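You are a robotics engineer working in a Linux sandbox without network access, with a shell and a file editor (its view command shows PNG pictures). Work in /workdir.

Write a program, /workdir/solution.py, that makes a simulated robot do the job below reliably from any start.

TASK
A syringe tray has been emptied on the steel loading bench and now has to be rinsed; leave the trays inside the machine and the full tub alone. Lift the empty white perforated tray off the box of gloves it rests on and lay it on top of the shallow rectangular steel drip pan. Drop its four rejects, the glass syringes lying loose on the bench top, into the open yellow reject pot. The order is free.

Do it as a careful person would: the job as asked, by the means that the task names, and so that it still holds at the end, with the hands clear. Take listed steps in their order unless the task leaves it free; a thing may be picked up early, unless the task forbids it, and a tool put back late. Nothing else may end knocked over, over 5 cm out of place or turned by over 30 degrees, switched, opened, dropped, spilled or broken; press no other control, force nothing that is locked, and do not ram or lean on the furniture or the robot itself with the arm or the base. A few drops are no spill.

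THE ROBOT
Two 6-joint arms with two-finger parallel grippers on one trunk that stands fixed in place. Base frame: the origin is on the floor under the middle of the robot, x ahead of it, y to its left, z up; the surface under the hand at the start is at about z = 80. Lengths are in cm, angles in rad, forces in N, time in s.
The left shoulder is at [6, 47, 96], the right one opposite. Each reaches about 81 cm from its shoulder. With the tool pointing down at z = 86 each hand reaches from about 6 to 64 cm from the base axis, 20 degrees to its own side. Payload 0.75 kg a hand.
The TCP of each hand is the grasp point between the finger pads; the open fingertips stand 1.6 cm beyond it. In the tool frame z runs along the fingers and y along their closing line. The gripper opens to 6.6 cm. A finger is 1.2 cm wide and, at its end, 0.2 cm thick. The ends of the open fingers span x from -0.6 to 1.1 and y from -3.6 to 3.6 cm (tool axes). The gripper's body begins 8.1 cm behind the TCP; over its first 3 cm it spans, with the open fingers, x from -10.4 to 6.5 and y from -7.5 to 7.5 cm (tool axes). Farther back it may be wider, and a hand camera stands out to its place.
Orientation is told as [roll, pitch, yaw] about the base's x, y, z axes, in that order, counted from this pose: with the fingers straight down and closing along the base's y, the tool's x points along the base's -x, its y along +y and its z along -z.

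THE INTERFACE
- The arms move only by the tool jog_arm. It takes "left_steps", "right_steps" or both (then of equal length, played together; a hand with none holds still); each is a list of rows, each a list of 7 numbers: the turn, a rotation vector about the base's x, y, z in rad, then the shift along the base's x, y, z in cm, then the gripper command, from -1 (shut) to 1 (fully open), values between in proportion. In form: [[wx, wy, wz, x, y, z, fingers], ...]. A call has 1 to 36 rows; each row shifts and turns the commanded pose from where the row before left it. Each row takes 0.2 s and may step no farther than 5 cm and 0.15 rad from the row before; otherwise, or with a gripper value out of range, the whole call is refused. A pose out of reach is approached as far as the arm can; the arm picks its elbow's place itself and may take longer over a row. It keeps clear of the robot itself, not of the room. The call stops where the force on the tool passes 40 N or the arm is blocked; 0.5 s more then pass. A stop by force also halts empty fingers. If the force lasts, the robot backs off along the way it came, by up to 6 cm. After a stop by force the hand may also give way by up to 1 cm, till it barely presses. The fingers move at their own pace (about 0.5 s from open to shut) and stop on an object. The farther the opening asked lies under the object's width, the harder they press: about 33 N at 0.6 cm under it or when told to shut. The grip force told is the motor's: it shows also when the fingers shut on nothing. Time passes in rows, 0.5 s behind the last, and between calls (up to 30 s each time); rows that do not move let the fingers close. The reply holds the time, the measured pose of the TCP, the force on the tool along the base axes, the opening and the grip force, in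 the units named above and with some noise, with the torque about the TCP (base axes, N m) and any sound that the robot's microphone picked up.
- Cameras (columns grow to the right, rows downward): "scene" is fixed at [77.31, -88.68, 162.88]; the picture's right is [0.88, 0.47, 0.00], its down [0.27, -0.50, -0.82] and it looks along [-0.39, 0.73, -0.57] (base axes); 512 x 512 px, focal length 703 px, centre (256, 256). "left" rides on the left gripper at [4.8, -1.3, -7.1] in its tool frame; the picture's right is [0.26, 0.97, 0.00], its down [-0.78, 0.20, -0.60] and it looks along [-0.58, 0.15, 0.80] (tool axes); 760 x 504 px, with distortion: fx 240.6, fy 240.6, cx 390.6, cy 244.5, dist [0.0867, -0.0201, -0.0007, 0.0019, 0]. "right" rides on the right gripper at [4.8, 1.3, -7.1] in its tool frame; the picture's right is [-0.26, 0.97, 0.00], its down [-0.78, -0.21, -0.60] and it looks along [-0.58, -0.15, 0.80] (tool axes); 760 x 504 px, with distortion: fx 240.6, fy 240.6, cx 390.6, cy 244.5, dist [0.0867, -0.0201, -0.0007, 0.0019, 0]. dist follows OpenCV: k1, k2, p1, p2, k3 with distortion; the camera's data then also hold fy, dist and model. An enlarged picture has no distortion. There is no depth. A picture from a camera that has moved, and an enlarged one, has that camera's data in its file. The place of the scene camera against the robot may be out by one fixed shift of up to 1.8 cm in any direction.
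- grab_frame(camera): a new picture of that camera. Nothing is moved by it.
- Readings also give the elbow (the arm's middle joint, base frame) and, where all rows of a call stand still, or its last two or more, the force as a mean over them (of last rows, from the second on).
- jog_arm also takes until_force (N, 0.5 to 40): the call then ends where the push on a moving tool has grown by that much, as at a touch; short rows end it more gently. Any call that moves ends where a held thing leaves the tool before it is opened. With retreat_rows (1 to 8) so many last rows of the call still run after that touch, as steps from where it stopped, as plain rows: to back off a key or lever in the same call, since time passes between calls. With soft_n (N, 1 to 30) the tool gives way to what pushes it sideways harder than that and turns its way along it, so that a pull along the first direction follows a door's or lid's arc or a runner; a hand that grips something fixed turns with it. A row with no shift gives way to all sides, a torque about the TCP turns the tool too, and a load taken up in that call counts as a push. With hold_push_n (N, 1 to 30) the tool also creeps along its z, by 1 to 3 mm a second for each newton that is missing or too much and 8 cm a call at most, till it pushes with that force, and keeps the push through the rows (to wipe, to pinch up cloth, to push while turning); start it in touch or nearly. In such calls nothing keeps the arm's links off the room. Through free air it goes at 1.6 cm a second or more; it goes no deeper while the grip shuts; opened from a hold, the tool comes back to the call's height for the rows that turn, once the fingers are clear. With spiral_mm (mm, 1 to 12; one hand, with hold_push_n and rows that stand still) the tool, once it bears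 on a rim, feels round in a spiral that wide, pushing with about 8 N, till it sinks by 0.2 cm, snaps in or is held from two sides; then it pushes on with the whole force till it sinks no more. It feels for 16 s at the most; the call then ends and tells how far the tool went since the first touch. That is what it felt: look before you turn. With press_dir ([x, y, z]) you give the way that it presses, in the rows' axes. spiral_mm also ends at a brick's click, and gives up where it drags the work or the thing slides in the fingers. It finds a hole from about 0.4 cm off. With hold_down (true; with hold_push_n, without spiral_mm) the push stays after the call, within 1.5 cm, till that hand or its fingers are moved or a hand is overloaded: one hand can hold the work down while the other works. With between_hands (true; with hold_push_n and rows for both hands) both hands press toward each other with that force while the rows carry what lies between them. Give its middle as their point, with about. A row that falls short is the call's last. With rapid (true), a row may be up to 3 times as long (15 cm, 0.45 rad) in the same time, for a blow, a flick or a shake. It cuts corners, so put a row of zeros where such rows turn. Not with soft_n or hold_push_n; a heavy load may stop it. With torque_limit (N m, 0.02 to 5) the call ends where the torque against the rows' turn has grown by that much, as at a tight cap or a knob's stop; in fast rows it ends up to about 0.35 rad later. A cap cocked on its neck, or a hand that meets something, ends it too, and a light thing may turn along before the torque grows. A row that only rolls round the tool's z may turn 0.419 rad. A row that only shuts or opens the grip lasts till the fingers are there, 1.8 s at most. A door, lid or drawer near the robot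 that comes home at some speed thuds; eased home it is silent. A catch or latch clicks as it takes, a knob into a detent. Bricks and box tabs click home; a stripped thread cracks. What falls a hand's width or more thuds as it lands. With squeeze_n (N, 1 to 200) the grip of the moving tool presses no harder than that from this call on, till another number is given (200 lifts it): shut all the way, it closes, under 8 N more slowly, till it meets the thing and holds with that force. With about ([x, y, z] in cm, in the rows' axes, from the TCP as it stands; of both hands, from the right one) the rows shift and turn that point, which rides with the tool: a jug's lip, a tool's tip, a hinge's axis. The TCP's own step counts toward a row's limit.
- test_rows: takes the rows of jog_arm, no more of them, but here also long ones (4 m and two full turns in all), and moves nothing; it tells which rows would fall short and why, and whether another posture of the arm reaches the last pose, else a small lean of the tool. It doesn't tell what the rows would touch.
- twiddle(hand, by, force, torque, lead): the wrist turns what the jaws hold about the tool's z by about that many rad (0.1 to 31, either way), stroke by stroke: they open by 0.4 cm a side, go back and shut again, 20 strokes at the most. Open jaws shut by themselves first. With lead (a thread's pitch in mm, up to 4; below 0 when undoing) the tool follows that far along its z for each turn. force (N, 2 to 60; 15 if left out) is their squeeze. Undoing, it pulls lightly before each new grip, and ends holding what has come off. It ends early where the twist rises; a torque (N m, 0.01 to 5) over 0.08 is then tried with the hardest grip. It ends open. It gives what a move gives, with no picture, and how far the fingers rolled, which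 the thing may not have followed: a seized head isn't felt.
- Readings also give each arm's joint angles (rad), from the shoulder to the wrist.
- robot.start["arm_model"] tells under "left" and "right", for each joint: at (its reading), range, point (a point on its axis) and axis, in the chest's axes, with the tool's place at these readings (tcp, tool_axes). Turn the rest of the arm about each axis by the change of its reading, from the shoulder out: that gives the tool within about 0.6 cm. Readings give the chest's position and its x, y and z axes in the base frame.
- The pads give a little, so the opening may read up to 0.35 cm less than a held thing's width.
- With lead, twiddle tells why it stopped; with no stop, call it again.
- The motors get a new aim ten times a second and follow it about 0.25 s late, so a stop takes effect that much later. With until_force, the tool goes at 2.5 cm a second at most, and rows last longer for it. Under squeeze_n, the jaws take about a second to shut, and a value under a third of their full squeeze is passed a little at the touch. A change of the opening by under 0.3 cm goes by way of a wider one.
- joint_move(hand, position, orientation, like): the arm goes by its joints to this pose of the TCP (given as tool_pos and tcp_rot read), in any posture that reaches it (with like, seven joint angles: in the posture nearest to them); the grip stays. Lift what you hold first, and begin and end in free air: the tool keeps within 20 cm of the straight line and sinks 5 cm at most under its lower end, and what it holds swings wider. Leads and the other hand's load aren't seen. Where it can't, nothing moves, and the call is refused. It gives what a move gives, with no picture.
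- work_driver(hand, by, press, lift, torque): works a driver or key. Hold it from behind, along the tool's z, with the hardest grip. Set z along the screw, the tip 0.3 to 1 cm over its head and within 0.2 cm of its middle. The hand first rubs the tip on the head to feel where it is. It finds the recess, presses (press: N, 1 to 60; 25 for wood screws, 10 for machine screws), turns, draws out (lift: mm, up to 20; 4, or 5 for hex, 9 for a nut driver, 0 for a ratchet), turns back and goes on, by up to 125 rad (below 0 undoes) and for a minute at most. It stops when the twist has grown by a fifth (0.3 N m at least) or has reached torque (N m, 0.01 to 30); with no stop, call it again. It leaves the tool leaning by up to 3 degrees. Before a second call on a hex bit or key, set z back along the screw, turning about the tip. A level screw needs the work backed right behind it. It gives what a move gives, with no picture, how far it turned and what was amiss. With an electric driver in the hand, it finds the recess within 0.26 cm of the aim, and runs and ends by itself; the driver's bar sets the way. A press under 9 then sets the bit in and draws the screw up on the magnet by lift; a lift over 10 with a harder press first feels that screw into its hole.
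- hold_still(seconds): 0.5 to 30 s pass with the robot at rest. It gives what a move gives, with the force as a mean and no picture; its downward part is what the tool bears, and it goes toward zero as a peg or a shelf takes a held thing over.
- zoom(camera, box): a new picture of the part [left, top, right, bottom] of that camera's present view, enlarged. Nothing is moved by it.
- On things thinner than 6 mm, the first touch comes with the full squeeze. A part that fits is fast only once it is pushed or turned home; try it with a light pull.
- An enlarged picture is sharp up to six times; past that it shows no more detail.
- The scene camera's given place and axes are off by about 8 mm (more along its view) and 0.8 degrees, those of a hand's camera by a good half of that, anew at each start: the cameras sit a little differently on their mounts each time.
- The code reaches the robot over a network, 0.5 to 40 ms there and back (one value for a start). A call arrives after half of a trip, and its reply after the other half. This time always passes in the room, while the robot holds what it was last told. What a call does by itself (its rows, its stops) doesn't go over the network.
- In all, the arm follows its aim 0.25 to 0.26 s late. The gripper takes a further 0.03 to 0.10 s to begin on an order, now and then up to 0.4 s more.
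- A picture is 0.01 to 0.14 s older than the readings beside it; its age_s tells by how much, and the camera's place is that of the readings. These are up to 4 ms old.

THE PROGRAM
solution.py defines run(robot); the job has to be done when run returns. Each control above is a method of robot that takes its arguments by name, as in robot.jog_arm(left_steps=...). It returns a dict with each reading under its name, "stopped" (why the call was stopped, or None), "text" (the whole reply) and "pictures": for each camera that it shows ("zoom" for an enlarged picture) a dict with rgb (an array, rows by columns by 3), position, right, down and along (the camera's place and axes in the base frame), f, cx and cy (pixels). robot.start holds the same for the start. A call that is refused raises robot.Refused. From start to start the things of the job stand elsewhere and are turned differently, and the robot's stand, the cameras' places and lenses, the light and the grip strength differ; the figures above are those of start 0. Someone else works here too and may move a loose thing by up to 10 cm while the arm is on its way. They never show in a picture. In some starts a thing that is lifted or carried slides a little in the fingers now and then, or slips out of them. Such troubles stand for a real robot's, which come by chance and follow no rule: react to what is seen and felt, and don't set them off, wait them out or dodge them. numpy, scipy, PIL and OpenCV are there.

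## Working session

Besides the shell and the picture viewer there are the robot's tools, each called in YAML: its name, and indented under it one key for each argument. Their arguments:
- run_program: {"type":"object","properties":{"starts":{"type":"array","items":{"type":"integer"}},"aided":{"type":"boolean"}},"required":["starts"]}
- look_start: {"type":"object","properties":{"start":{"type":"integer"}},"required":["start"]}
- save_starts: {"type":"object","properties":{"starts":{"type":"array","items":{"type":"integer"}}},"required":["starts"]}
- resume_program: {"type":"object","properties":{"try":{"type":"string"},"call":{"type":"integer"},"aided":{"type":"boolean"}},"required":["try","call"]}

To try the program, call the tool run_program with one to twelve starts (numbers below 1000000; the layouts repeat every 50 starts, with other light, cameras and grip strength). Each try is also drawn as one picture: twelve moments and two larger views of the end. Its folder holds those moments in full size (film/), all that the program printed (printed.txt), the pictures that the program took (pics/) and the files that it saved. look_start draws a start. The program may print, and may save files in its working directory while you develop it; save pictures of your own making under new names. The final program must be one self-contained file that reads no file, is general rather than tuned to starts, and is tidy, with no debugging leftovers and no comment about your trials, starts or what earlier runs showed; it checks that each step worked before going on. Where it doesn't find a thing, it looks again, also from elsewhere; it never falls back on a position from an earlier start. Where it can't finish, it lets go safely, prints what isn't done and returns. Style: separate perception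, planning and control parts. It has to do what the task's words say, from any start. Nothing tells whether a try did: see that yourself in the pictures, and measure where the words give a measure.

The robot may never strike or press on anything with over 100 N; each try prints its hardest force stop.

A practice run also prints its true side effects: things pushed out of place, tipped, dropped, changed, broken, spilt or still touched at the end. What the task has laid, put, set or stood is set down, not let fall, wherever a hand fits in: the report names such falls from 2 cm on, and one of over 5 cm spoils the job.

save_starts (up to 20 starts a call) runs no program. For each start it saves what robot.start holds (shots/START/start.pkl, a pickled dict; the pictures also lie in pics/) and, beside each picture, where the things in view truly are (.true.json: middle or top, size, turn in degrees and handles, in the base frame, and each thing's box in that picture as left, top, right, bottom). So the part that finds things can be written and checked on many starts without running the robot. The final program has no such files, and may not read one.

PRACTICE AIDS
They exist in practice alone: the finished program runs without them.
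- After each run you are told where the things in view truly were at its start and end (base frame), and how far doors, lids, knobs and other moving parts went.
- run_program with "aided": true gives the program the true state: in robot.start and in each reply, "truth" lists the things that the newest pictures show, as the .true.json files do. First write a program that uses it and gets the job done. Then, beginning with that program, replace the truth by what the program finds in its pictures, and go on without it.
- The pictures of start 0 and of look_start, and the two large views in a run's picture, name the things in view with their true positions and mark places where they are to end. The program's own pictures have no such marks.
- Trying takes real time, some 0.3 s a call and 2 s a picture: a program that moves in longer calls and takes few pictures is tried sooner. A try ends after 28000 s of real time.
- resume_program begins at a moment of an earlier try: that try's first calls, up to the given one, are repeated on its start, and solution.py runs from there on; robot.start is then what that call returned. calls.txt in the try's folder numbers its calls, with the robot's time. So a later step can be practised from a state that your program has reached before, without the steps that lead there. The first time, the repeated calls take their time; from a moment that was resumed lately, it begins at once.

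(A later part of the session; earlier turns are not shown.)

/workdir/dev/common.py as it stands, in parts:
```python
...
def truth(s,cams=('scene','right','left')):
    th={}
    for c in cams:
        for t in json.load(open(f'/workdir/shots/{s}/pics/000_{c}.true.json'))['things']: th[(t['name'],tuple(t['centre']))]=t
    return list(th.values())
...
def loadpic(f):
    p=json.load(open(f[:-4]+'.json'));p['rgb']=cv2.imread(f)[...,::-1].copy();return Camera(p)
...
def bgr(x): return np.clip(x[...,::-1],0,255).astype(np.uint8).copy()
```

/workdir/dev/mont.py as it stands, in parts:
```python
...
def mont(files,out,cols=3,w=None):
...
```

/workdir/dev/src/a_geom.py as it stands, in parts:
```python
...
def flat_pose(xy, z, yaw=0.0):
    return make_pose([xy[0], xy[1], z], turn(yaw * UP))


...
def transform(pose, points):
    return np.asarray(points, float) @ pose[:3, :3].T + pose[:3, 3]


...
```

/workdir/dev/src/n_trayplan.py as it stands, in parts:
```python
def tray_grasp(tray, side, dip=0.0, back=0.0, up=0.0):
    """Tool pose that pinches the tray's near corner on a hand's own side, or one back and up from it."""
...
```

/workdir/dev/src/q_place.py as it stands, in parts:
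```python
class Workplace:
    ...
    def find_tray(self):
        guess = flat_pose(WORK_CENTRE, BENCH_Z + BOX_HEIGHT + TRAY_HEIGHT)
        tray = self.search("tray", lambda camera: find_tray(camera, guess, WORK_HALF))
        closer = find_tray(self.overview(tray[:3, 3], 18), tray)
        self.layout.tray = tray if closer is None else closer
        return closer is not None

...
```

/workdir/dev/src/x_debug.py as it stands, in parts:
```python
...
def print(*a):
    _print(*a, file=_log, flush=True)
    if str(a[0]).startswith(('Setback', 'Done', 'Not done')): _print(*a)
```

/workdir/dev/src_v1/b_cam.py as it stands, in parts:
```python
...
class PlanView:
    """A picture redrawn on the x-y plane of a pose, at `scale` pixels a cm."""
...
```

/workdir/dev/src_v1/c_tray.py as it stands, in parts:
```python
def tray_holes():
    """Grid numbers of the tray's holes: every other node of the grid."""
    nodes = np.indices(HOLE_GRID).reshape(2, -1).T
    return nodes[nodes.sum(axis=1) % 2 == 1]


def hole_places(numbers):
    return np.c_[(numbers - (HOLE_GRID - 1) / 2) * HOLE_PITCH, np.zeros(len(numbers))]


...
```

```bash
cd /workdir/dev; cat src/q_place.py src/r_syringes.py
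```

```text
class Workplace:
    """The arms, the fixed camera and what is known of the things on the bench."""

    def __init__(self, robot):
        self.robot = robot
        readings = dict(robot.start)
        self.arms = {side: Arm(robot, side, readings) for side in ("right", "left")}
        self.layout = Layout()
        self.scene = Camera(robot.start["pictures"]["scene"])
        self.scene_fix = np.eye(4)

    def other(self, arm):
        return self.arms["left" if arm.side == "right" else "right"]

    def overview(self, centre=None, radius=0):
        """A picture from the fixed camera, whole or enlarged around a point."""
        if centre is None:
            camera = Camera(self.robot.grab_frame(camera="scene")["pictures"]["scene"])
        else:
            seen_at = transform(inverse(self.scene_fix), centre)
            half = radius * self.scene.focal[0] / length(seen_at - self.scene.pose[:3, 3])
            half = int(min(half, self.scene.size.min() / 2 - 1))
            col, row = np.clip(self.scene.project(seen_at), half, self.scene.size - 1 - half).astype(int).tolist()
            box = [col - half, row - half, col + half, row + half]
            camera = Camera(self.robot.zoom(camera="scene", box=box)["pictures"]["zoom"])
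        camera.pose = self.scene_fix @ camera.pose
        return camera

    def hand_views(self):
        """Pictures of the bench from one place after another, by each hand that is free, with that arm."""
        for arm in self.arms.values():
            if arm.gripping:
                continue
            if not self.other(arm).gripping:
                self.other(arm).park(self.layout)
            if arm.joints[4] < 0:
                arm.park(self.layout, WRIST_DOWN)
            for pose in lookouts(arm.side):
                arm.forget_error()
                arm.opening = FULL_OPENING
                arm.travel(pose, self.layout, ALL_THINGS)
                yield arm, arm.look()

    def search(self, name, finder):
        """What a finder sees in the fixed camera, there with the arms out of the way, or else from the hands."""
        def cameras():
            yield self.overview()
            for arm in self.arms.values():
                if not arm.gripping:
                    arm.park(self.layout)
            yield self.overview()
            yield from (camera for _, camera in self.hand_views())

        for camera in cameras():
            found = finder(camera)
            show(name, found)  #dbg
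            if found is not None:
                return found
        raise Setback(f"the {name} is nowhere to be seen")

    def find_tray(self):
        guess = flat_pose(WORK_CENTRE, BENCH_Z + BOX_HEIGHT + TRAY_HEIGHT)
        tray = self.search("tray", lambda camera: find_tray(camera, guess, WORK_HALF))
        closer = find_tray(self.overview(tray[:3, 3], 18), tray)
        self.layout.tray = tray if closer is None else closer
        return closer is not None

    def find_pan(self):
        self.layout.pan = self.search("pan", lambda camera: find_pan(camera, WORK_CENTRE, WORK_HALF - 8, self.layout.tray))

    def find_pot(self):
        self.layout.pot = self.search("pot", lambda camera: find_pot(camera, float(camera.dist.any())))

    def pot_has_moved(self):
        """Follows the pot in the fixed camera."""
        pot, before = find_pot(self.overview()), self.layout.pot
        show("pot", pot)  #dbg
        if pot is None or (before is not None and length(pot[:3, 3] - before[:3, 3]) < 1.5):
            return False
        self.layout.pot = pot
        return True

    def survey_tray(self):
        """Finds the tray on its box; that it lies level at a known height puts the fixed camera right."""
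        in_fixed_camera = self.find_tray()
        seen = self.layout.tray
        level = make_pose(np.r_[seen[:2, 3], BENCH_Z + BOX_HEIGHT + TRAY_HEIGHT], levelling(seen[:3, 2]) @ seen[:3, :3])
        if in_fixed_camera:
            self.scene_fix = level @ inverse(seen) @ self.scene_fix
        self.layout.tray, self.layout.box = level, shifted(level, -TRAY_HEIGHT * UP)

    def attempt(self, step, *args):
        """Runs a step; where it does not work out, tells why and returns None."""
        try:
            return step(*args)
        except (Setback, self.robot.Refused) as setback:
            print(f"Setback: {setback}")
            return None


class SyringeJob:
    """Brings the loose syringes from the bench into the reject pot."""

    def __init__(self, place):
        self.place, self.layout = place, place.layout
        self.done = 0
        self.failures = []
        self.holder = self.held = self.origin = None

    def run(self):
        """Returns what is left undone."""
        for _ in range(4 * REJECTS):
            if self.done == REJECTS:
                break
            outcome = self.place.attempt(self.next_step)
            if outcome is False:
                break
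            if outcome is None:
                self.place.attempt(self.back_off)
        if self.holder is not None:
            self.place.attempt(self.put_down, self.origin)
        return [] if self.done == REJECTS else [f"{REJECTS - self.done} of the syringes did not get into the pot"]

    def next_step(self):
        """Brings one syringe into the pot, or nearer to it; False if none is left on the bench."""
        if self.holder is None:
            syringes = self.survey()
            if not syringes:
                return False
            relay = self.take_one(syringes)
            if relay is not None:
                self.put_down(relay)
                return True
        self.drop()
        return True

    def back_off(self):
        for arm in self.place.arms.values():
            arm.rise_to(BENCH_Z + POT_HEIGHT + 6)

    def failures_at(self, syringe):
        return sum(length(syringe[:3, 3] - spot) < 2.5 for spot in self.failures)

    def survey(self):
        """The loose syringes in the first view that shows any."""
        for arm, camera in self.place.hand_views():
            if self.layout.pot is None:
                self.place.find_pot()
                return self.survey()
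            self.place.pot_has_moved()
            pot = find_pot(camera, 1.0)
            show("pot in survey", pot)  #dbg
            if pot is not None and length(pot[:2, 3] - self.layout.pot[:2, 3]) < 4:
                offset = (self.layout.pot - pot)[:3, 3] * [1, 1, 0]
                camera.pose = shifted(camera.pose, offset)
                arm.learn_pose(shifted(arm.pose, offset))
            syringes = [syringe for syringe in find_syringes(camera, arm.pose[:2, 3] + [4, 0], (16, 22))
                        if self.layout.clearance(syringe[None, :3, 3], ("pot", "box")) > 0 and self.failures_at(syringe) < 3]
            if syringes:
                return syringes
        return []

    def choose(self, syringes):
        """The arm, syringe, style and opening to go on with, and a spot for the other arm if this one cannot reach the pot."""
        options = []
        for arm in self.place.arms.values():
            for syringe in syringes:
                others = [other for other in syringes if other is not syringe]
                grasp = plan_syringe_grasp(arm.kinematics, self.layout, syringe, others)
                if grasp is not None:
                    options.append((grasp[0] + 2 * self.failures_at(syringe), arm, syringe, *grasp[1:], others))
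            options.sort(key=lambda option: option[0])
            for cost, arm, syringe, style, opening, _ in options:
                if cost < 3 and plan_drop(arm.kinematics, self.layout, inverse(syringe_grasp(syringe, style)) @ syringe):
                    return arm, syringe, style, opening, None
        for _, arm, syringe, style, opening, others in options:
            if plan_drop(arm.kinematics, self.layout, inverse(syringe_grasp(syringe, style)) @ syringe):
                return arm, syringe, style, opening, None
            spot = plan_relay(arm.kinematics, self.place.other(arm).kinematics, self.layout, syringe, style, others)
            if spot is not None:
                return arm, syringe, style, opening, spot
        self.failures += [syringe[:3, 3] for syringe in syringes]
        raise Setback("no arm can get at the syringes in view")

    def sight(self, arm, syringe):
        """The syringe as the hand's camera sees it now, pointing the same way as before."""
        near = find_syringes(arm.look(), syringe[:3, 3], 8)
        found = min(near, key=lambda pose: length(pose[:3, 3] - syringe[:3, 3]), default=None)
        if found is None or length(found[:3, 3] - syringe[:3, 3]) > 3.5 or abs(found[:3, 0] @ syringe[:3, 0]) < 0.93:
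            raise Setback("the syringe is not where it was seen")
        return found @ flat_pose([0, 0], 0, np.pi * (found[:3, 0] @ syringe[:3, 0] < 0))

    def take_one(self, syringes):
        """Picks up a syringe; returns the spot where it is to be left for the other arm, if any."""
        arm, syringe, style, opening, relay = self.choose(syringes)
        print("   take", arm.side, syringe[:2, 3], np.degrees(style), opening, None if relay is None else relay[:2, 3])  #dbg
        self.failures.append(syringe[:3, 3])
        self.place.other(arm).park(self.layout)
        if arm.joints[4] < 0:
            arm.park(self.layout, WRIST_DOWN)
        arm.opening = HOVER_OPENING
        arm.travel(backed(syringe_grasp(syringe, style), HOVER), self.layout, ALL_THINGS)
        if self.place.pot_has_moved():
            raise Setback("the pot has been moved")
        for height in (2.0, 0.8):
            syringe = self.sight(arm, syringe)
            arm.opening = opening
            arm.settle(backed(syringe_grasp(syringe, style), height), 0.3)
        arm.grip(opening, 9, hold_push_n=3)
        arm.look()  #dbg
        arm.grip(1.6, 4, hold_push_n=3)
        arm.grip(0, 6, squeeze_n=15)
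        self.holder, self.origin = arm, syringe
        self.held = inverse(syringe_grasp(syringe, style)) @ syringe
        self.grasp_z = arm.pose[2, 3]
        self.check_hold()
        arm.follow([backed(arm.pose, HOVER)], 1.5)
        arm.look()  #dbg
        self.check_hold()
        self.failures.pop()
        return relay

    def check_hold(self):
        if self.holder.width < EMPTY_WIDTH:
            arm, self.holder = self.holder, None
            arm.grip(DROP_OPENING)
            raise Setback("there is no syringe between the fingers")

    def put_down(self, spot):
        """Lays the held syringe on the bench."""
        arm = self.holder
        arm.forget_error()
        rest = spot @ inverse(self.held)
        rest[2, 3] = self.grasp_z
        arm.travel(backed(rest, HOVER), self.layout, ALL_THINGS, transform(self.held, SYRINGE_BODY), 2.5)
        arm.settle(backed(rest, 1.0), 0.3)
        arm.grip(0, 9, hold_push_n=2)
        arm.grip(DROP_OPENING, 4)
        self.holder = None
        arm.follow([backed(arm.pose, HOVER)], 1.5)

    def pot_in_hand_view(self, arm):
        """Corrects the arm's pose by the pot as its camera sees it; False if the pot is not where it was."""
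        pot = find_pot(arm.look(), 1.0)
        show("pot in hand", pot)  #dbg
        if self.place.pot_has_moved():
            return False
        if pot is not None and length(pot[:3, 3] - self.layout.pot[:3, 3]) > 4.5:
            self.layout.pot = flat_pose(pot[:2, 3], BENCH_Z + POT_HEIGHT)
            return False
        if pot is not None:
            arm.learn_pose(shifted(arm.pose, (self.layout.pot - pot)[:3, 3]))
        return pot is not None or None

    def drop(self):
        """Carries the held syringe over the pot and lets go of it there."""
        arm = self.holder
        self.check_hold()
        arm.forget_error()
        plan = plan_drop(arm.kinematics, self.layout, self.held)
        if plan is None:
            self.put_down(self.origin)
            raise Setback(f"the pot is out of the {arm.side} arm's reach")
        print("   drop", plan)  #dbg
        view, above, release = drop_poses(self.layout.pot, self.held, plan[1])
        arm.rise_to(BENCH_Z + POT_HEIGHT + 5)
        arm.travel(view, self.layout, ALL_THINGS, transform(self.held, SYRINGE_BODY), 3)
        self.check_hold()
        seen = self.pot_in_hand_view(arm)
        if seen is None:
            self.place.find_pot()
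        if not seen:
            raise Setback("the pot is not where it was seen")
        arm.settle(above, 0.4)
        if self.pot_in_hand_view(arm) is False:
            raise Setback("the pot has been moved")
        arm.settle(release, 0.4)
        self.place.overview(release[:3, 3], 15)  #dbg
        self.check_hold()
        arm.grip(DROP_OPENING, 4)
        self.holder = None
        self.done += 1
        arm.follow([above, view], 2.5)
```

```bash
cd /workdir/dev; cat src/s_tray.py src/x_debug.py build.sh common.py summ2.py
```

```text
class TrayJob:
    """Brings the tray from its box onto the drip pan."""

    def __init__(self, place):
        self.place, self.layout = place, place.layout
        self.holder = None
        self.tries = {"left": 0, "right": 0}

    def run(self):
        """Returns what is left undone."""
        for _ in range(5):
            if self.place.attempt(self.next_step):
                return []
        return ["the tray does not lie on the drip pan"]

    def next_step(self):
        """Carries on from wherever the tray is; True once it lies on the pan."""
        if self.holder is None:
            self.pick()
        self.track()
        plans = {side: plan_laying(arm.kinematics, self.layout, side) for side, arm in self.place.arms.items()}
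        costs = {side: plan[0] + (side != self.holder.side) for side, plan in plans.items() if plan}
        if not costs:
            raise Setback("no arm can reach the pan with the tray")
        side = min(costs, key=costs.get)
        if side != self.holder.side:
            self.hand_over()
        self.lay(plans[side][1])
        return self.lies_on_pan()

    def sight(self, guess):
        """The tray as the fixed camera sees it near a guess; None if it does not."""
        tray = find_tray(self.place.overview(guess[:3, 3], 20), guess)
        show("scene tray", tray)  #dbg
        return tray

    def track(self):
        """Checks the hold on the tray and corrects the holding arm's pose by where the tray is seen."""
        arm = self.holder
        if arm.width < EMPTY_WIDTH:
            self.holder = None
            arm.grip(FULL_OPENING)
            raise Setback("the tray is not between the fingers")
        seen = self.sight(held_tray(arm.pose, arm.side))
        if seen is not None:
            arm.learn_pose(tray_grasp(seen, arm.side))
            print('      err', arm.error[0], np.degrees(arm.error[1]))  #dbg
        self.layout.tray = held_tray(arm.pose, arm.side)

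    def approach(self, arm, view, before, around):
        """Brings open fingers around the tray's corner, after a look at it with the hand's camera."""
        tray = self.layout.tray
        arm.park(self.layout, WRIST_UP)
        arm.opening = FULL_OPENING
        for higher in (0, 2.5):
            arm.travel(shifted(view, higher * UP), self.layout, ALL_THINGS)
            now = self.sight(tray)
            if self.place.pot_has_moved() or (now is not None and length(now[:3, 3] - tray[:3, 3]) > 1.5):
                raise Setback("things have been moved")
            seen = find_tray(arm.look(), tray)
            show("hand tray", seen)  #dbg
            if seen is not None and length(seen[:3, 3] - tray[:3, 3]) < 6:
                arm.learn_pose(tray @ inverse(seen) @ arm.pose)
                print('      err', arm.error[0], np.degrees(arm.error[1]))  #dbg
                break
        else:
            raise Setback(f"the {arm.side} hand's camera does not see the tray")
        arm.settle(before, 0.4)
        try:
            arm.follow([nudged(before, 0.6 * pose_gap(before, around)[0], np.zeros(3))], 1.2)
            arm.settle(around, 0.3, 1)
        except Setback:
            arm.follow([before], 1.5)
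            raise
        arm.look()  #dbg

    def squeeze(self, arm):
        arm.grip(0, 4, squeeze_n=200)
        if arm.width < 0.6 * TRAY_HEIGHT:
            arm.grip(FULL_OPENING)
            arm.follow([backed(arm.pose, 8)], 1.5)
            raise Setback("the fingers missed the tray")

    def pitch(self, arm, start, end, openings):
        """Turns the hand about the tray's corner while the grip goes from one opening to another."""
        shift, rotation = pose_gap(start, end)
        for shares in np.arange(1, 10).reshape(3, 3) / 9:
            arm.follow([nudged(start, share * shift, share * rotation) for share in shares], 0.6,
                       np.interp(shares, (0, 1), openings))

    def pick(self):
        for arm in self.place.arms.values():
            arm.park(self.layout)
        self.place.find_tray()
        tray = self.layout.tray
        if self.layout.pan is None or length(tray[:2, 3] - self.layout.pan[:2, 3]) > 16:
            self.place.find_pan()
        self.place.pot_has_moved()
        side = plan_tray_pick({side: arm.kinematics for side, arm in self.place.arms.items()}, self.layout, self.tries)
        print("   tray plan", side)  #dbg
        if side is None:
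            raise Setback("the arms cannot get at both the tray and the pan")
        self.tries[side] += 1
        arm = self.place.arms[side]
        view, before, around = pinch_poses(self.layout, side)
        self.approach(arm, view, before, around)
        if tray[2, 3] < BENCH_Z + BOX_HEIGHT:
            self.pitch(arm, around, laying_poses(self.layout.pan, side, tray)[0], (FULL_OPENING, TRAY_HEIGHT))
        self.squeeze(arm)
        self.holder = arm
        level = flat_pose(tray[:2, 3], tray[2, 3], azimuth_of(tray[:3, 0]))
        arm.follow([shifted(arm.pose, 4 * UP), *[tray_grasp(shifted(level, up * UP), side) for up in (9, 12)]], 1.2)
        self.track()
        arm.settle(tray_grasp(shifted(level, (HANDOVER_Z - level[2, 3]) * UP), side), 1)

    def carry(self, tray):
        """Brings the held tray to a pose."""
        arm = self.holder
        load = transform(held_tray(np.eye(4), arm.side), TRAY_BODY)
        arm.travel(tray_grasp(tray, arm.side), self.layout, BESIDE_TRAY, load, 2.5)
        self.track()

    def hand_over(self):
        giver, taker = self.holder, self.place.other(self.holder)
        giver.follow([tray_grasp(flat_pose(HANDOVER_XY, HANDOVER_Z), giver.side)], 2)
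        self.track()
        self.approach(taker, *[tray_grasp(self.layout.tray, taker.side, 0, back, up) for back, up in ((8, 7.5), (7.5, 0), (0, 0))])
        self.squeeze(taker)
        self.holder = taker
        giver.grip(FULL_OPENING, 4)
        giver.follow([backed(giver.pose, 8)], 1.5)
        giver.park(self.layout)
        self.track()

    def pan_has_moved(self):
        """Looks for the pan under the held tray, or else with the tray carried aside."""
        before, over_pan = self.layout.pan, self.layout.tray
        pan, tolerance = find_pan(self.place.overview(), before[:3, 3], (12, 12), over_pan), 1.2
        show("scene pan", pan)  #dbg
        show("hand pan", find_pan(self.holder.look(), before[:3, 3], (12, 12), over_pan))  #dbg
        if pan is None:
            pan, tolerance = find_pan(self.holder.look(), before[:3, 3], (12, 12), over_pan), 2.5
        if pan is None:
            self.carry(flat_pose([50, 25 if self.holder.side == "left" else -30], HANDOVER_Z + 6))
            self.place.find_pan()
            pan, self.layout.pan = self.layout.pan, before
            self.carry(over_pan)
        if length(pan[:3, 3] - before[:3, 3]) < tolerance:
            return False
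        self.layout.pan = pan
        return True

    def lay(self, rest):
        """Lowers the tray onto the pan, lets its near edge down and draws the fingers out along the bench."""
        arm = self.holder
        touch, release, clear = laying_poses(self.layout.pan, arm.side, rest)
        show("rest", rest)  #dbg
        self.carry(held_tray(shifted(touch, 11 * UP), arm.side))
        if self.pan_has_moved() or self.place.pot_has_moved():
            raise Setback("things have been moved")
        for height in (4, 1.5, 0.2):
            arm.follow([shifted(touch, height * UP)], 1)
            self.track()
        self.holder, self.layout.tray = None, rest
        self.pitch(arm, touch, release, (TRAY_HEIGHT, FULL_OPENING))
        self.sight(rest)  #dbg
        on_bench = dict(hold_push_n=2, press_dir=(-UP).tolist())
        arm.grip(FULL_OPENING, 5, **on_bench)
        self.sight(rest)  #dbg
        arm.look()  #dbg
        arm.follow([shifted(arm.pose, clear[:3, 3] - release[:3, 3])], 0.6, **on_bench)
        self.sight(rest)  #dbg
        arm.follow([shifted(arm.pose, 7 * UP)], 2)
        arm.park(self.layout)

    def lies_on_pan(self):
        self.place.find_tray()
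        tray, pan = self.layout.tray, self.layout.pan
        show("final tray", tray)  #dbg
        offset = tray[:3, 3] - pan[:3, 3] - TRAY_HEIGHT * UP
        return length(offset[:2]) < 3.2 and abs(offset[2]) < 0.8 and tilt_of(tray) < 0.06


def run(robot):
    place = Workplace(robot)
    for step in (place.survey_tray, place.find_pan, place.find_pot):
        place.attempt(step)
    undone = SyringeJob(place).run() + TrayJob(place).run()
    for arm in place.arms.values():
        place.attempt(arm.park, place.layout)
    print("Not done: " + "; ".join(undone) if undone else "Done.")


np.set_printoptions(precision=2, suppress=True, linewidth=170)
def trace_call(arm, reply, n, options):
    extra = [l for l in reply['text'].split('\n') if not l.startswith(('left_', 'right_', 'clock', 'chest')) and 'joints allow' not in l and l.strip()]
    print(f"   {arm.side[0]} t={reply['clock']} n={n} {options or ''} p={arm.read_pose[:3, 3]} w={arm.width} gf={reply[arm.side + '_grasp_force']} F={np.array(reply[arm.side + '_wrist_force']).round(0)} q={arm.joints}", extra or '')

def show(tag, T):
    print('     ', tag, None if T is None else (T[:3, 3], np.degrees(turn_vector(T[:3, :3])).round(1)))

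_print, _log = print, open('log.txt', 'w')
def print(*a):
    _print(*a, file=_log, flush=True)
    if str(a[0]).startswith(('Setback', 'Done', 'Not done')): _print(*a)
#!/bin/bash
cd /workdir/dev
if [ "$1" = final ]; then cat src/[a-w]_*.py | grep -v '#dbg$' > ../solution.py; else cat src/[a-x]_*.py $1 > ../solution.py; fi
python3 -c "import ast;ast.parse(open('/workdir/solution.py').read())" && wc -l ../solution.py
import pickle,json,time,sys,glob,os
for n in sorted(glob.glob('/workdir/dev/src/[a-w]_*.py')): exec(compile(open(n).read(),n,'exec'))
from mont import mont
np.set_printoptions(precision=2,suppress=True,linewidth=170)
def truth(s,cams=('scene','right','left')):
    th={}
    for c in cams:
        for t in json.load(open(f'/workdir/shots/{s}/pics/000_{c}.true.json'))['things']: th[(t['name'],tuple(t['centre']))]=t
    return list(th.values())
def thing(T,name): return [t for t in T if name in t['name']]
def loadpic(f):
    p=json.load(open(f[:-4]+'.json'));p['rgb']=cv2.imread(f)[...,::-1].copy();return Camera(p)
def scene(s):
    f=f'/workdir/dev/cache/{s}.pkl'
    if os.path.exists(f): 
        p,pose,th=pickle.load(open(f,'rb'));c=Camera(p);c.pose=pose;return c,th
    d=pickle.load(open(f'/workdir/shots/{s}/start.pkl','rb'));th=truth(s);c=Camera(d['pictures']['scene'])
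    Tt=flat_pose(thing(th,'empty syringe tray')[0]['centre'],88.5);c.pose=Tt@inverse(find_tray(c,Tt))@c.pose
    os.makedirs('/workdir/dev/cache',exist_ok=True);pickle.dump((d['pictures']['scene'],c.pose,th),open(f,'wb'))
    return c,th
def bgr(x): return np.clip(x[...,::-1],0,255).astype(np.uint8).copy()
import sys,glob,re
for d in sorted(glob.glob(f'/workdir/runs/{sys.argv[1]}_start*'),key=lambda d:int(d.split('start')[1])):
    L=open(d+'/log.txt').read().split('\n')
    def num(l): return ' '.join(re.findall(r'-?\d+\.?\d*',l))
    takes=[l.split()[1][0] for l in L if l.startswith('   take')]
    plan=[l.split()[-1] for l in L if 'tray plan' in l]
    print(d.split('/')[-1],''.join(takes),plan,[l[9:] for l in L if l.startswith('Setback')])
    i=max([k for k,l in enumerate(L) if l.strip().startswith('rest')],default=None)
    if i:
        sc=[l for l in L[i:] if 'scene tray' in l or 'final' in l]
        print('    rest',num(L[i]),'|',' | '.join(num(l) for l in sc[-4:]),'| pan',[('None' not in l)*1 for l in L[i:] if 'scene pan' in l or 'hand pan' in l])
```

```bash
cd /workdir/runs/016_start6; ls . pics | head -100; grep -n "tray plan" log.txt; awk '/tray plan/{f=1} f' log.txt | cut -c1-230 | head -110
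```

```text
.:
calls.txt
film
film.png
log.txt
pics
printed.txt
solution.py

pics:
000_left.json
000_left.png
000_right.json
000_right.png
000_scene.json
000_scene.png
001_scene.json
001_scene.png
002_zoom.json
002_zoom.png
003_scene.json
003_scene.png
004_scene.json
004_scene.png
008_right.json
008_right.png
009_scene.json
009_scene.png
012_scene.json
012_scene.png
013_right.json
013_right.png
016_right.json
016_right.png
021_right.json
021_right.png
026_right.json
026_right.png
030_right.json
030_right.png
031_scene.json
031_scene.png
033_right.json
033_right.png
034_scene.json
034_scene.png
037_zoom.json
037_zoom.png
042_right.json
042_right.png
043_scene.json
043_scene.png
046_scene.json
046_scene.png
047_right.json
047_right.png
051_right.json
051_right.png
055_right.json
055_right.png
060_right.json
060_right.png
064_right.json
064_right.png
065_scene.json
065_scene.png
068_right.json
068_right.png
069_scene.json
069_scene.png
072_zoom.json
072_zoom.png
077_right.json
077_right.png
078_scene.json
078_scene.png
081_scene.json
081_scene.png
082_right.json
082_right.png
085_right.json
085_right.png
089_right.json
089_right.png
094_right.json
094_right.png
098_right.json
098_right.png
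099_scene.json
099_scene.png
102_right.json
102_right.png
103_scene.json
103_scene.png
106_zoom.json
106_zoom.png
111_right.json
111_right.png
112_scene.json
112_scene.png
140:   tray plan right
190:   tray plan right
206:   tray plan right
222:   tray plan right
238:   tray plan right
   tray plan right
   r t=190.3 n=0 joint_move p=[ 46.44 -59.47 124.3 ] w=2.21 gf=0.1 F=[-1.  0.  7.] q=[-0.3  -0.4   2.2  -0.02 -0.48  0.02] 
   r t=195.7 n=24  p=[41.88  1.61 94.36] w=6.57 gf=0.0 F=[ -8. -12.   3.] q=[ 0.99  0.49  1.84  0.33 -0.54  1.32] 
      scene tray (array([55.69, 17.43, 88.49]), array([-0. , -0. , -0.5]))
      pot (array([30.85, 13.78, 91.7 ]), array([0., 0., 0.]))
      hand tray (array([59.97, 16.3 , 86.01]), array([ 1. ,  4.5, -3. ]))
      err [-4.24  0.49  1.34] [-1.07 -4.53  2.5 ]
   r t=198.6 n=8  p=[45.91  2.11 86.01] w=6.57 gf=0.2 F=[ -8. -10.   7.] q=[ 0.92  0.74  1.7   0.15 -0.62  1.54] 
   r t=199.6 n=2  p=[46.47  1.89 86.26] w=6.57 gf=0.0 F=[ -9. -10.   5.] q=[ 0.91  0.74  1.69  0.16 -0.62  1.54] 
   r t=201.1 n=5  p=[49.47  5.36 86.17] w=6.57 gf=0.2 F=[-12. -13.   6.] q=[ 0.9   0.85  1.45  0.18 -0.5   1.51] 
   r t=202.5 n=4  p=[51.43  7.49 86.18] w=6.57 gf=0.0 F=[-15. -15.   6.] q=[ 0.9   0.93  1.28  0.23 -0.41  1.45] 
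   r t=204.1 n=4 {'squeeze_n': 200} p=[51.74  7.82 87.29] w=2.19 gf=32.9 F=[-3. -2.  5.] q=[ 0.9   0.93  1.26  0.23 -0.41  1.44] 
   r t=207.2 n=13  p=[51.41  7.12 93.82] w=1.67 gf=33.1 F=[ 10.  11. -10.] q=[ 0.9   0.81  1.35  0.2  -0.47  1.48] 
      scene tray (array([55.34, 17.03, 94.53]), array([-3.2,  2.5, -0.3]))
      err [-4.56  0.39  0.66] [-1.42 -5.16  2.45]
   r t=209.5 n=7  p=[ 52.12   7.96 101.86] w=1.67 gf=33.0 F=[ -1.  -1. -11.] q=[ 0.9   0.72  1.25  0.27 -0.35  1.41] 
      scene tray (array([ 56.27,  17.64, 103.21]), array([-0.7,  0.5, -1. ]))
      err [-4.44  0.29  0.59] [-1.68 -5.3   1.61]
      rest (array([ 52.08, -16.09,  84.7 ]), array([0., 0., 0.]))
   r t=215.6 n=21  p=[ 48.45 -25.59 102.02] w=1.67 gf=33.1 F=[14.  5. -6.] q=[ 0.24  0.05  2.24 -0.95 -0.73  2.35] 
      scene tray (array([ 51.27, -14.8 , 100.79]), array([-6.6,  9. ,  2.7]))
      err [-5.09  0.91  0.23] [-1.89 -2.89  5.  ]
      scene pan (array([ 53.11, -14.94,  82.8 ]), array([0. , 0. , 9.9]))
      hand pan (array([ 52.37, -15.84,  82.8 ]), array([ 0. ,  0. , 11.9]))
      pot (array([30.82, 13.78, 91.7 ]), array([0., 0., 0.]))
   r t=220.2 n=11  p=[ 48.95 -26.15  94.13] w=1.67 gf=33.1 F=[ 2. -1.  6.] q=[ 0.24  0.28  2.31 -0.66 -0.95  1.95] 
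      scene tray (array([ 52.34, -15.65,  93.7 ]), array([-6.5,  5.3,  0. ]))
      err [-5.03  0.97  0.49] [-1.12 -3.03  4.79]
   r t=222.2 n=6  p=[ 48.81 -26.03  89.04] w=1.67 gf=33.0 F=[-9. -3.  7.] q=[ 0.25  0.42  2.31 -0.61 -0.99  1.86] 
      scene tray (array([ 52.28, -15.63,  88.16]), array([-8.2,  7.8, -0.4]))
      err [-4.97  0.97  0.69] [-0.74 -3.05  4.76]
   r t=223.5 n=2  p=[ 48.91 -25.99  88.21] w=1.67 gf=33.1 F=[-9. -1.  7.] q=[ 0.25  0.46  2.3  -0.61 -1.02  1.85] 
      scene tray (array([ 52.31, -15.51,  87.43]), array([-8.1,  7.5,  0.1]))
      err [-4.96  0.98  0.72] [-0.67 -3.    4.77]
   r t=225.7 n=7  p=[ 49.27 -26.15  86.65] w=3.49 gf=0.2 F=[-10.  -2.   3.] q=[ 0.25  0.47  2.27 -0.65 -0.93  1.85] 
   r t=227.7 n=7  p=[ 49.44 -25.87  85.34] w=4.95 gf=0.0 F=[-10.  -4.   7.] q=[ 0.26  0.47  2.25 -0.66 -0.84  1.88] 
   r t=229.8 n=8  p=[ 50.41 -25.35  85.93] w=6.23 gf=0.0 F=[-13.  -6.  24.] q=[ 0.28  0.45  2.2  -0.69 -0.74  1.95] 
      scene tray (array([ 53.41, -15.23,  85.34]), array([-0.8,  4.6,  1.2]))
   r t=231.7 n=5 {'hold_push_n': 2, 'press_dir': [-0.0, -0.0, -1.0]} p=[ 50.32 -25.38  86.05] w=6.37 gf=0.0 F=[4. 3. 8.] q=[ 0.28  0.43  2.2  -0.71 -0.7   1.97] 
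      scene tray (array([ 53.36, -15.32,  85.39]), array([-0.8,  5. ,  1.1]))
   r t=235.6 n=15 {'hold_push_n': 2, 'press_dir': [-0.0, -0.0, -1.0]} p=[ 45.18 -31.25  85.95] w=6.37 gf=0.1 F=[13.  7.  8.] q=[ 0.12  0.33  2.43 -0.82 -0.84  1.92] 
      scene tray (array([ 48.25, -21.2 ,  85.38]), array([-0.8,  5. ,  0.8]))
   r t=237.5 n=5  p=[ 43.73 -31.68  90.49] w=6.61 gf=0.0 F=[ -1.   0. -10.] q=[ 0.12  0.1   2.45 -1.07 -0.66  2.24] 
   r t=245.4 n=36  p=[ 48.79 -58.36 122.46] w=6.61 gf=0.2 F=[ 2. -0. -9.] q=[-0.3  -0.33  2.17 -0.17 -0.49  0.2 ] 
   r t=246.5 n=3  p=[ 47.77 -59.76 124.14] w=6.61 gf=0.0 F=[ 5. -1. -6.] q=[-0.32 -0.36  2.16 -0.13 -0.47  0.1 ] 
      tray (array([ 54.38, -24.18,  84.55]), array([0.3, 1. , 5. ]))
      final tray (array([ 54.39, -24.2 ,  84.54]), array([0.3, 1. , 5. ]))
      tray (array([ 54.38, -24.18,  84.55]), array([0.3, 1. , 5. ]))
      pot (array([30.86, 13.78, 91.7 ]), array([0., 0., 0.]))
      pinch right 12.1 6.0 True
   tray plan right
   r t=257.1 n=36  p=[ 42.62 -41.15  93.69] w=6.61 gf=0.0 F=[ 1. -1.  5.] q=[-0.3   0.03  2.43 -1.55 -0.96  2.25] 
   r t=258.0 n=2  p=[ 41.63 -40.63  93.01] w=6.61 gf=0.1 F=[2. 0. 5.] q=[-0.3   0.04  2.44 -1.59 -0.97  2.32] 
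      scene tray (array([ 54.39, -24.2 ,  84.54]), array([0.3, 1. , 5. ]))
      pot (array([30.85, 13.79, 91.7 ]), array([0., 0., 0.]))
      hand tray (array([ 60.55, -26.95,  83.71]), array([ 1.1,  1.5, -0.3]))
   r t=259.9 n=3  p=[ 41.81 -40.72  93.44] w=6.61 gf=0.1 F=[-10.   6.   2.] q=[-0.31  0.06  2.39 -1.67 -1.03  2.4 ] 
      scene tray (array([ 54.39, -24.2 ,  84.54]), array([0.3, 1. , 5. ]))
      pot (array([30.85, 13.78, 91.7 ]), array([0., 0., 0.]))
      hand tray (array([ 60.61, -26.81,  83.76]), array([ 1.1,  1.3, -0.3]))
Setback: the right hand's camera does not see the tray
   r t=268.5 n=36  p=[ 48.6  -58.58 120.99] w=6.61 gf=0.1 F=[ 1. -3. -8.] q=[-0.32 -0.32  2.21 -0.23 -0.55  0.3 ] 
   r t=270.1 n=5  p=[ 47.14 -59.85 123.05] w=6.61 gf=0.0 F=[ 2. -1. -9.] q=[-0.32 -0.37  2.2  -0.08 -0.5   0.07] 
      tray (array([ 54.38, -24.18,  84.55]), array([0.3, 1. , 5. ]))
      pot (array([30.86, 13.79, 91.7 ]), array([0., 0., 0.]))
      pinch right 12.1 6.0 True
   tray plan right
   r t=279.8 n=36  p=[ 42.57 -41.32  93.79] w=6.61 gf=0.1 F=[ 3. -0.  5.] q=[-0.3   0.03  2.43 -1.55 -0.96  2.25] 
   r t=280.8 n=2  p=[ 41.8  -40.85  93.03] w=6.61 gf=0.1 F=[ 3. -1.  5.] q=[-0.3   0.04  2.44 -1.59 -0.98  2.32] 
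      scene tray (array([ 54.39, -24.2 ,  84.54]), array([0.3, 1. , 5. ]))
      pot (array([30.84, 13.79, 91.7 ]), array([0., 0., 0.]))
      hand tray (array([ 60.53, -26.93,  83.7 ]), array([ 1.1,  1.5, -0.3]))
   r t=282.7 n=3  p=[ 41.68 -40.6   93.23] w=6.61 gf=0.0 F=[-10.   6.   1.] q=[-0.31  0.06  2.4  -1.66 -1.02  2.39] 
      scene tray (array([ 54.39, -24.2 ,  84.54]), array([0.3, 1. , 5. ]))
      pot (array([30.85, 13.78, 91.7 ]), array([0., 0., 0.]))
      hand tray (array([ 60.58, -26.84,  83.75]), array([ 1.1,  1.4, -0.3]))
Setback: the right hand's camera does not see the tray
   r t=291.4 n=36  p=[ 48.83 -58.49 121.14] w=6.61 gf=0.0 F=[  1.  -2. -10.] q=[-0.31 -0.31  2.2  -0.22 -0.54  0.28] 
   r t=292.9 n=5  p=[ 47.61 -59.87 123.06] w=6.61 gf=0.1 F=[ 2. -2. -7.] q=[-0.31 -0.36  2.19 -0.06 -0.49  0.05] 
      tray (array([ 54.38, -24.18,  84.55]), array([0.3, 1. , 5. ]))
      pot (array([30.85, 13.79, 91.7 ]), array([0., 0., 0.]))
      pinch right 12.1 6.0 True
   tray plan right
   r t=302.9 n=36  p=[ 43.35 -41.67  94.64] w=6.61 gf=0.0 F=[3. 0. 6.] q=[-0.3   0.02  2.42 -1.51 -0.95  2.2 ] 
   r t=304.2 n=3  p=[ 41.48 -40.7   92.99] w=6.61 gf=0.1 F=[1. 0. 4.] q=[-0.3   0.04  2.44 -1.59 -0.98  2.31] 
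      scene tray (array([ 54.39, -24.2 ,  84.54]), array([0.3, 1. , 5. ]))
      pot (array([30.84, 13.79, 91.7 ]), array([0., 0., 0.]))
      hand tray (array([ 60.52, -26.96,  83.67]), array([ 1.1,  1.5, -0.3]))
   r t=306.1 n=3  p=[ 41.9  -40.76  93.53] w=6.61 gf=0.1 F=[-9.  6.  2.] q=[-0.31  0.06  2.39 -1.67 -1.02  2.4 ] 
      scene tray (array([ 54.39, -24.2 ,  84.54]), array([0.3, 1. , 5. ]))
      pot (array([30.84, 13.79, 91.7 ]), array([0., 0., 0.]))
      hand tray (array([ 60.61, -26.8 ,  83.78]), array([ 1.1,  1.3, -0.3]))
Setback: the right hand's camera does not see the tray
   r t=314.7 n=36  p=[ 48.61 -58.36 121.03] w=6.61 gf=0.0 F=[  1.  -1. -10.] q=[-0.31 -0.32  2.22 -0.22 -0.56  0.28] 
   r t=316.3 n=5  p=[ 47.24 -59.82 122.98] w=6.61 gf=0.1 F=[ 3. -2. -6.] q=[-0.31 -0.37  2.2  -0.05 -0.5   0.05] 
      tray (array([ 54.38, -24.18,  84.55]), array([0.3, 1. , 5. ]))
      pot (array([30.85, 13.78, 91.7 ]), array([0., 0., 0.]))
      pinch right 12.1 6.0 True
   tray plan right
   r t=326.2 n=36  p=[ 43.41 -41.63  94.61] w=6.61 gf=0.2 F=[1. 1. 6.] q=[-0.3   0.02  2.42 -1.51 -0.95  2.2 ] 
   r t=327.4 n=3  p=[ 41.66 -40.7   93.02] w=6.61 gf=0.1 F=[ 2. -0.  5.] q=[-0.3   0.04  2.44 -1.59 -0.98  2.32] 
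      scene tray (array([ 54.39, -24.2 ,  84.54]), array([0.3, 1. , 5. ]))
      pot (array([30.85, 13.78, 91.7 ]), array([0., 0., 0.]))
      hand tray (array([ 60.52, -26.93,  83.71]), array([ 1.1,  1.5, -0.3]))
   r t=329.3 n=3  p=[ 41.83 -40.81  93.48] w=6.61 gf=0.1 F=[-9.  6.  3.] q=[-0.32  0.06  2.39 -1.66 -1.03  2.39] 
      scene tray (array([ 54.39, -24.2 ,  84.54]), array([0.3, 1. , 5. ]))
      pot (array([30.84, 13.78, 91.7 ]), array([0., 0., 0.]))
      hand tray (array([ 60.58, -26.82,  83.78]), array([ 1.1,  1.4, -0.3]))
Setback: the right hand's camera does not see the tray
   r t=338.0 n=36  p=[ 48.82 -58.4  120.84] w=6.61 gf=0.1 F=[ 1. -2. -9.] q=[-0.31 -0.31  2.21 -0.21 -0.56  0.26] 
```

```bash
cd /workdir/runs/016_start6; ls pics/*.png | awk -F/ '{print $2}' | tr '\n' ' '; echo; cat /workdir/dev/mont.py; sed -n 140,200p calls.txt | cut -c1-120; cat printed.txt | head -40
```

```text
000_left.png 000_right.png 000_scene.png 001_scene.png 002_zoom.png 003_scene.png 004_scene.png 008_right.png 009_scene.png 012_scene.png 013_right.png 016_right.png 021_right.png 026_right.png 030_right.png 031_scene.png 033_right.png 034_scene.png 037_zoom.png 042_right.png 043_scene.png 046_scene.png 047_right.png 051_right.png 055_right.png 060_right.png 064_right.png 065_scene.png 068_right.png 069_scene.png 072_zoom.png 077_right.png 078_scene.png 081_scene.png 082_right.png 085_right.png 089_right.png 094_right.png 098_right.png 099_scene.png 102_right.png 103_scene.png 106_zoom.png 111_right.png 112_scene.png 114_scene.png 115_right.png 118_right.png 121_right.png 126_right.png 130_right.png 131_scene.png 134_right.png 135_scene.png 139_zoom.png 144_scene.png 145_zoom.png 146_scene.png 147_scene.png 150_zoom.png 151_scene.png 152_right.png 157_right.png 161_zoom.png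 163_zoom.png 165_zoom.png 166_scene.png 167_right.png 168_scene.png 170_zoom.png 172_zoom.png 174_zoom.png 179_zoom.png 181_zoom.png 182_right.png 184_zoom.png 189_scene.png 190_zoom.png 191_scene.png 192_zoom.png 193_scene.png 196_zoom.png 197_scene.png 198_right.png 200_zoom.png 201_scene.png 202_right.png 205_scene.png 206_zoom.png 207_scene.png 210_zoom.png 211_scene.png 212_right.png 214_zoom.png 215_scene.png 216_right.png 219_scene.png 220_zoom.png 221_scene.png 224_zoom.png 225_scene.png 226_right.png 228_zoom.png 229_scene.png 230_right.png 233_scene.png 234_zoom.png 235_scene.png 238_zoom.png 239_scene.png 240_right.png 242_zoom.png 243_scene.png 244_right.png 
import sys,cv2,numpy as np
def mont(files,out,cols=3,w=None):
    ims=[cv2.imread(f) if isinstance(f,str) else f for f in files]
    if w: ims=[cv2.resize(i,(w,int(i.shape[0]*w/i.shape[1])),interpolation=cv2.INTER_AREA) for i in ims]
    H=max(i.shape[0] for i in ims);W=max(i.shape[1] for i in ims)
    rows=(len(ims)+cols-1)//cols
    o=np.zeros((rows*H,cols*W,3),np.uint8)
    for k,i in enumerate(ims):
        o[k//cols*H:k//cols*H+i.shape[0],k%cols*W:k%cols*W+i.shape[1]]=i
        if isinstance(files[k],str): cv2.putText(o,files[k].split('/')[-1][:-4],(k%cols*W+3,k//cols*H+14),0,.5,(0,255,0),1)
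    cv2.imwrite(out,o)
if __name__=='__main__':
    mont(sys.argv[3:],'/workdir/dev/m.png',int(sys.argv[1]),int(sys.argv[2]) or None)
140 207.2 s jog_arm
141 207.2 s zoom
142 209.5 s jog_arm
143 209.5 s zoom
144 215.6 s jog_arm
145 215.6 s zoom
146 215.9 s grab_frame
147 216.6 s grab_frame
148 217.4 s grab_frame
149 220.2 s jog_arm
150 220.2 s zoom
151 222.2 s jog_arm
152 222.3 s zoom
153 223.5 s jog_arm
154 223.5 s zoom
155 225.7 s jog_arm
156 227.7 s jog_arm
157 229.8 s jog_arm
158 229.8 s zoom
159 231.7 s jog_arm
160 231.7 s zoom
161 232.0 s grab_frame
162 235.6 s jog_arm
163 235.6 s zoom
164 237.5 s jog_arm
165 245.4 s jog_arm
166 246.5 s jog_arm
167 246.6 s grab_frame
168 246.9 s zoom
169 247.2 s grab_frame
170 247.7 s zoom
171 248.0 s grab_frame
172 257.1 s jog_arm
173 258.0 s jog_arm
174 258.1 s zoom
175 258.4 s grab_frame
176 258.5 s grab_frame
177 259.9 s jog_arm
178 259.9 s zoom
179 260.2 s grab_frame
180 260.3 s grab_frame
181 268.5 s jog_arm
182 270.1 s jog_arm
183 270.1 s grab_frame
184 270.6 s zoom
185 270.8 s grab_frame
186 279.8 s jog_arm
187 280.8 s jog_arm
188 280.8 s zoom
189 281.1 s grab_frame
190 281.2 s grab_frame
191 282.7 s jog_arm
192 282.7 s zoom
193 283.0 s grab_frame
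194 283.1 s grab_frame
195 291.4 s jog_arm
196 292.9 s jog_arm
197 292.9 s grab_frame
198 293.5 s zoom
199 293.8 s grab_frame
200 302.9 s jog_arm
Setback: the right hand's camera does not see the tray
Setback: the right hand's camera does not see the tray
Setback: the right hand's camera does not see the tray
Setback: the right hand's camera does not see the tray
Not done: the tray does not lie on the drip pan
```

```bash
cd /workdir/runs/016_start6/pics; python3 /workdir/dev/mont.py 3 600 152_right.png 157_right.png 182_right.png 161_zoom.png 179_zoom.png 184_zoom.png
```

```text
(no output)
```

View /workdir/dev/m.png

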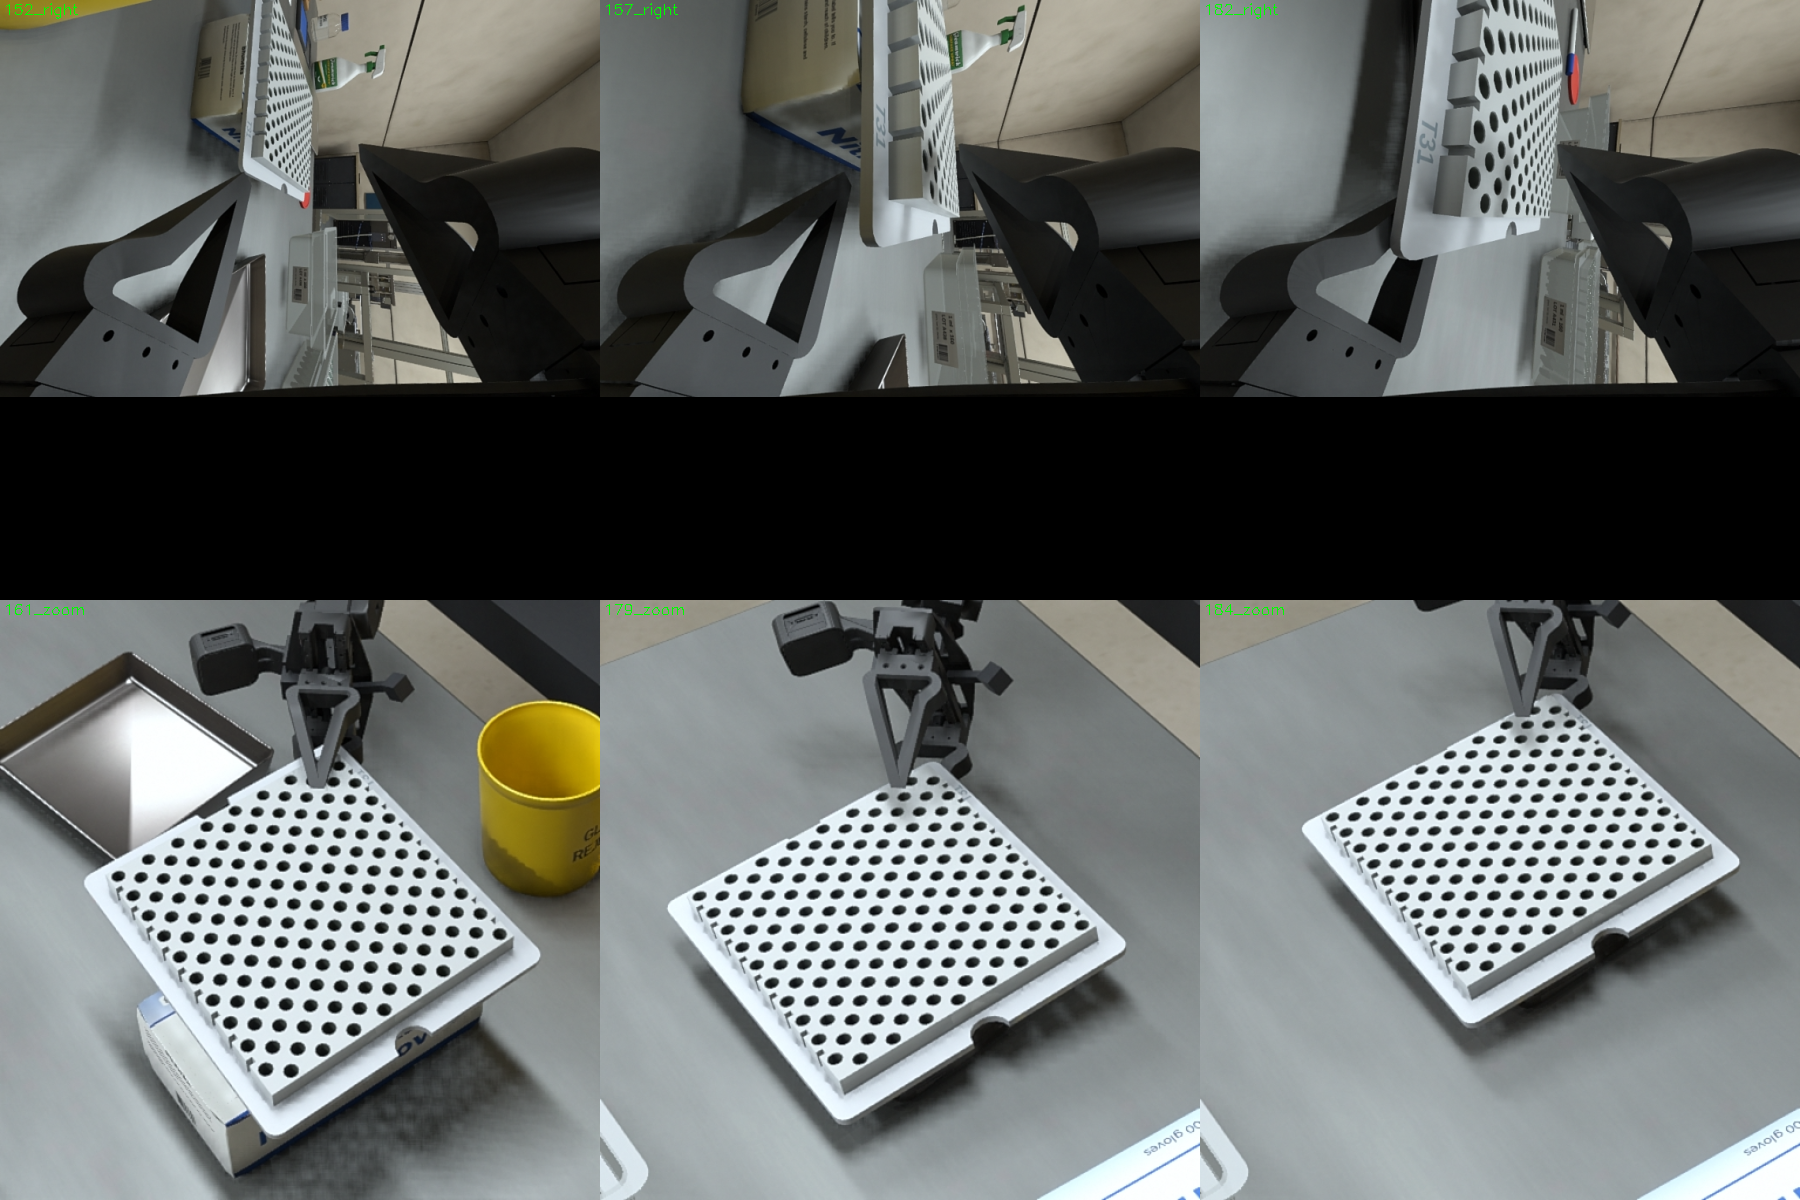

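```bash
cd /workdir/dev; cat > t12.py <<'E'
from common import *
print([ (t['name'],t['centre']) for t in truth(6) if 'tray' in t['name'] or 'pan' in t['name']])
d='/workdir/runs/016_start6/pics/'
ims=[]
for f,g in (('161_zoom',(55.3,17,94.5)),('163_zoom',(56,17,103)),('174_zoom',(52.3,-15.5,87.4))):
    c=loadpic(d+f+'.png');T=find_tray(c,flat_pose(g[:2],g[2]));print(T[:3,3])
    v=PlanView(c,T,(16,16),20);im=bgr(v.rgb)
    G=tray_grasp(np.eye(4),'right');tip=transform(G,[[0,0,1.6],[0,0,-3.3]])
    for p in tip: cv2.circle(im,tuple(((p[:2]+16)*20).astype(int)),4,(0,0,255),-1)
    ims.append(im)
c=loadpic(d+'152_right.png');T=find_tray(c,flat_pose((55.7,17.4),88.5));print(T[:3,3])
v=PlanView(c,T,(16,16),20);im=bgr(v.rgb)
for p in hole_places(tray_holes()): cv2.circle(im,tuple(((p[:2]+16)*20).astype(int)),2,(0,0,255),-1)
ims.append(im)
mont(ims,'m.png',2)
E
python3 t12.py
```

```text
[('empty syringe tray', [57.0, 18.0, 87.5]), ('steel drip pan', [54.5, -14.6, 81.4])]
[55.42 17.   94.37]
[ 56.48  17.57 103.03]
[ 52.29 -15.5   87.17]
[59.97 16.3  86.01]
```

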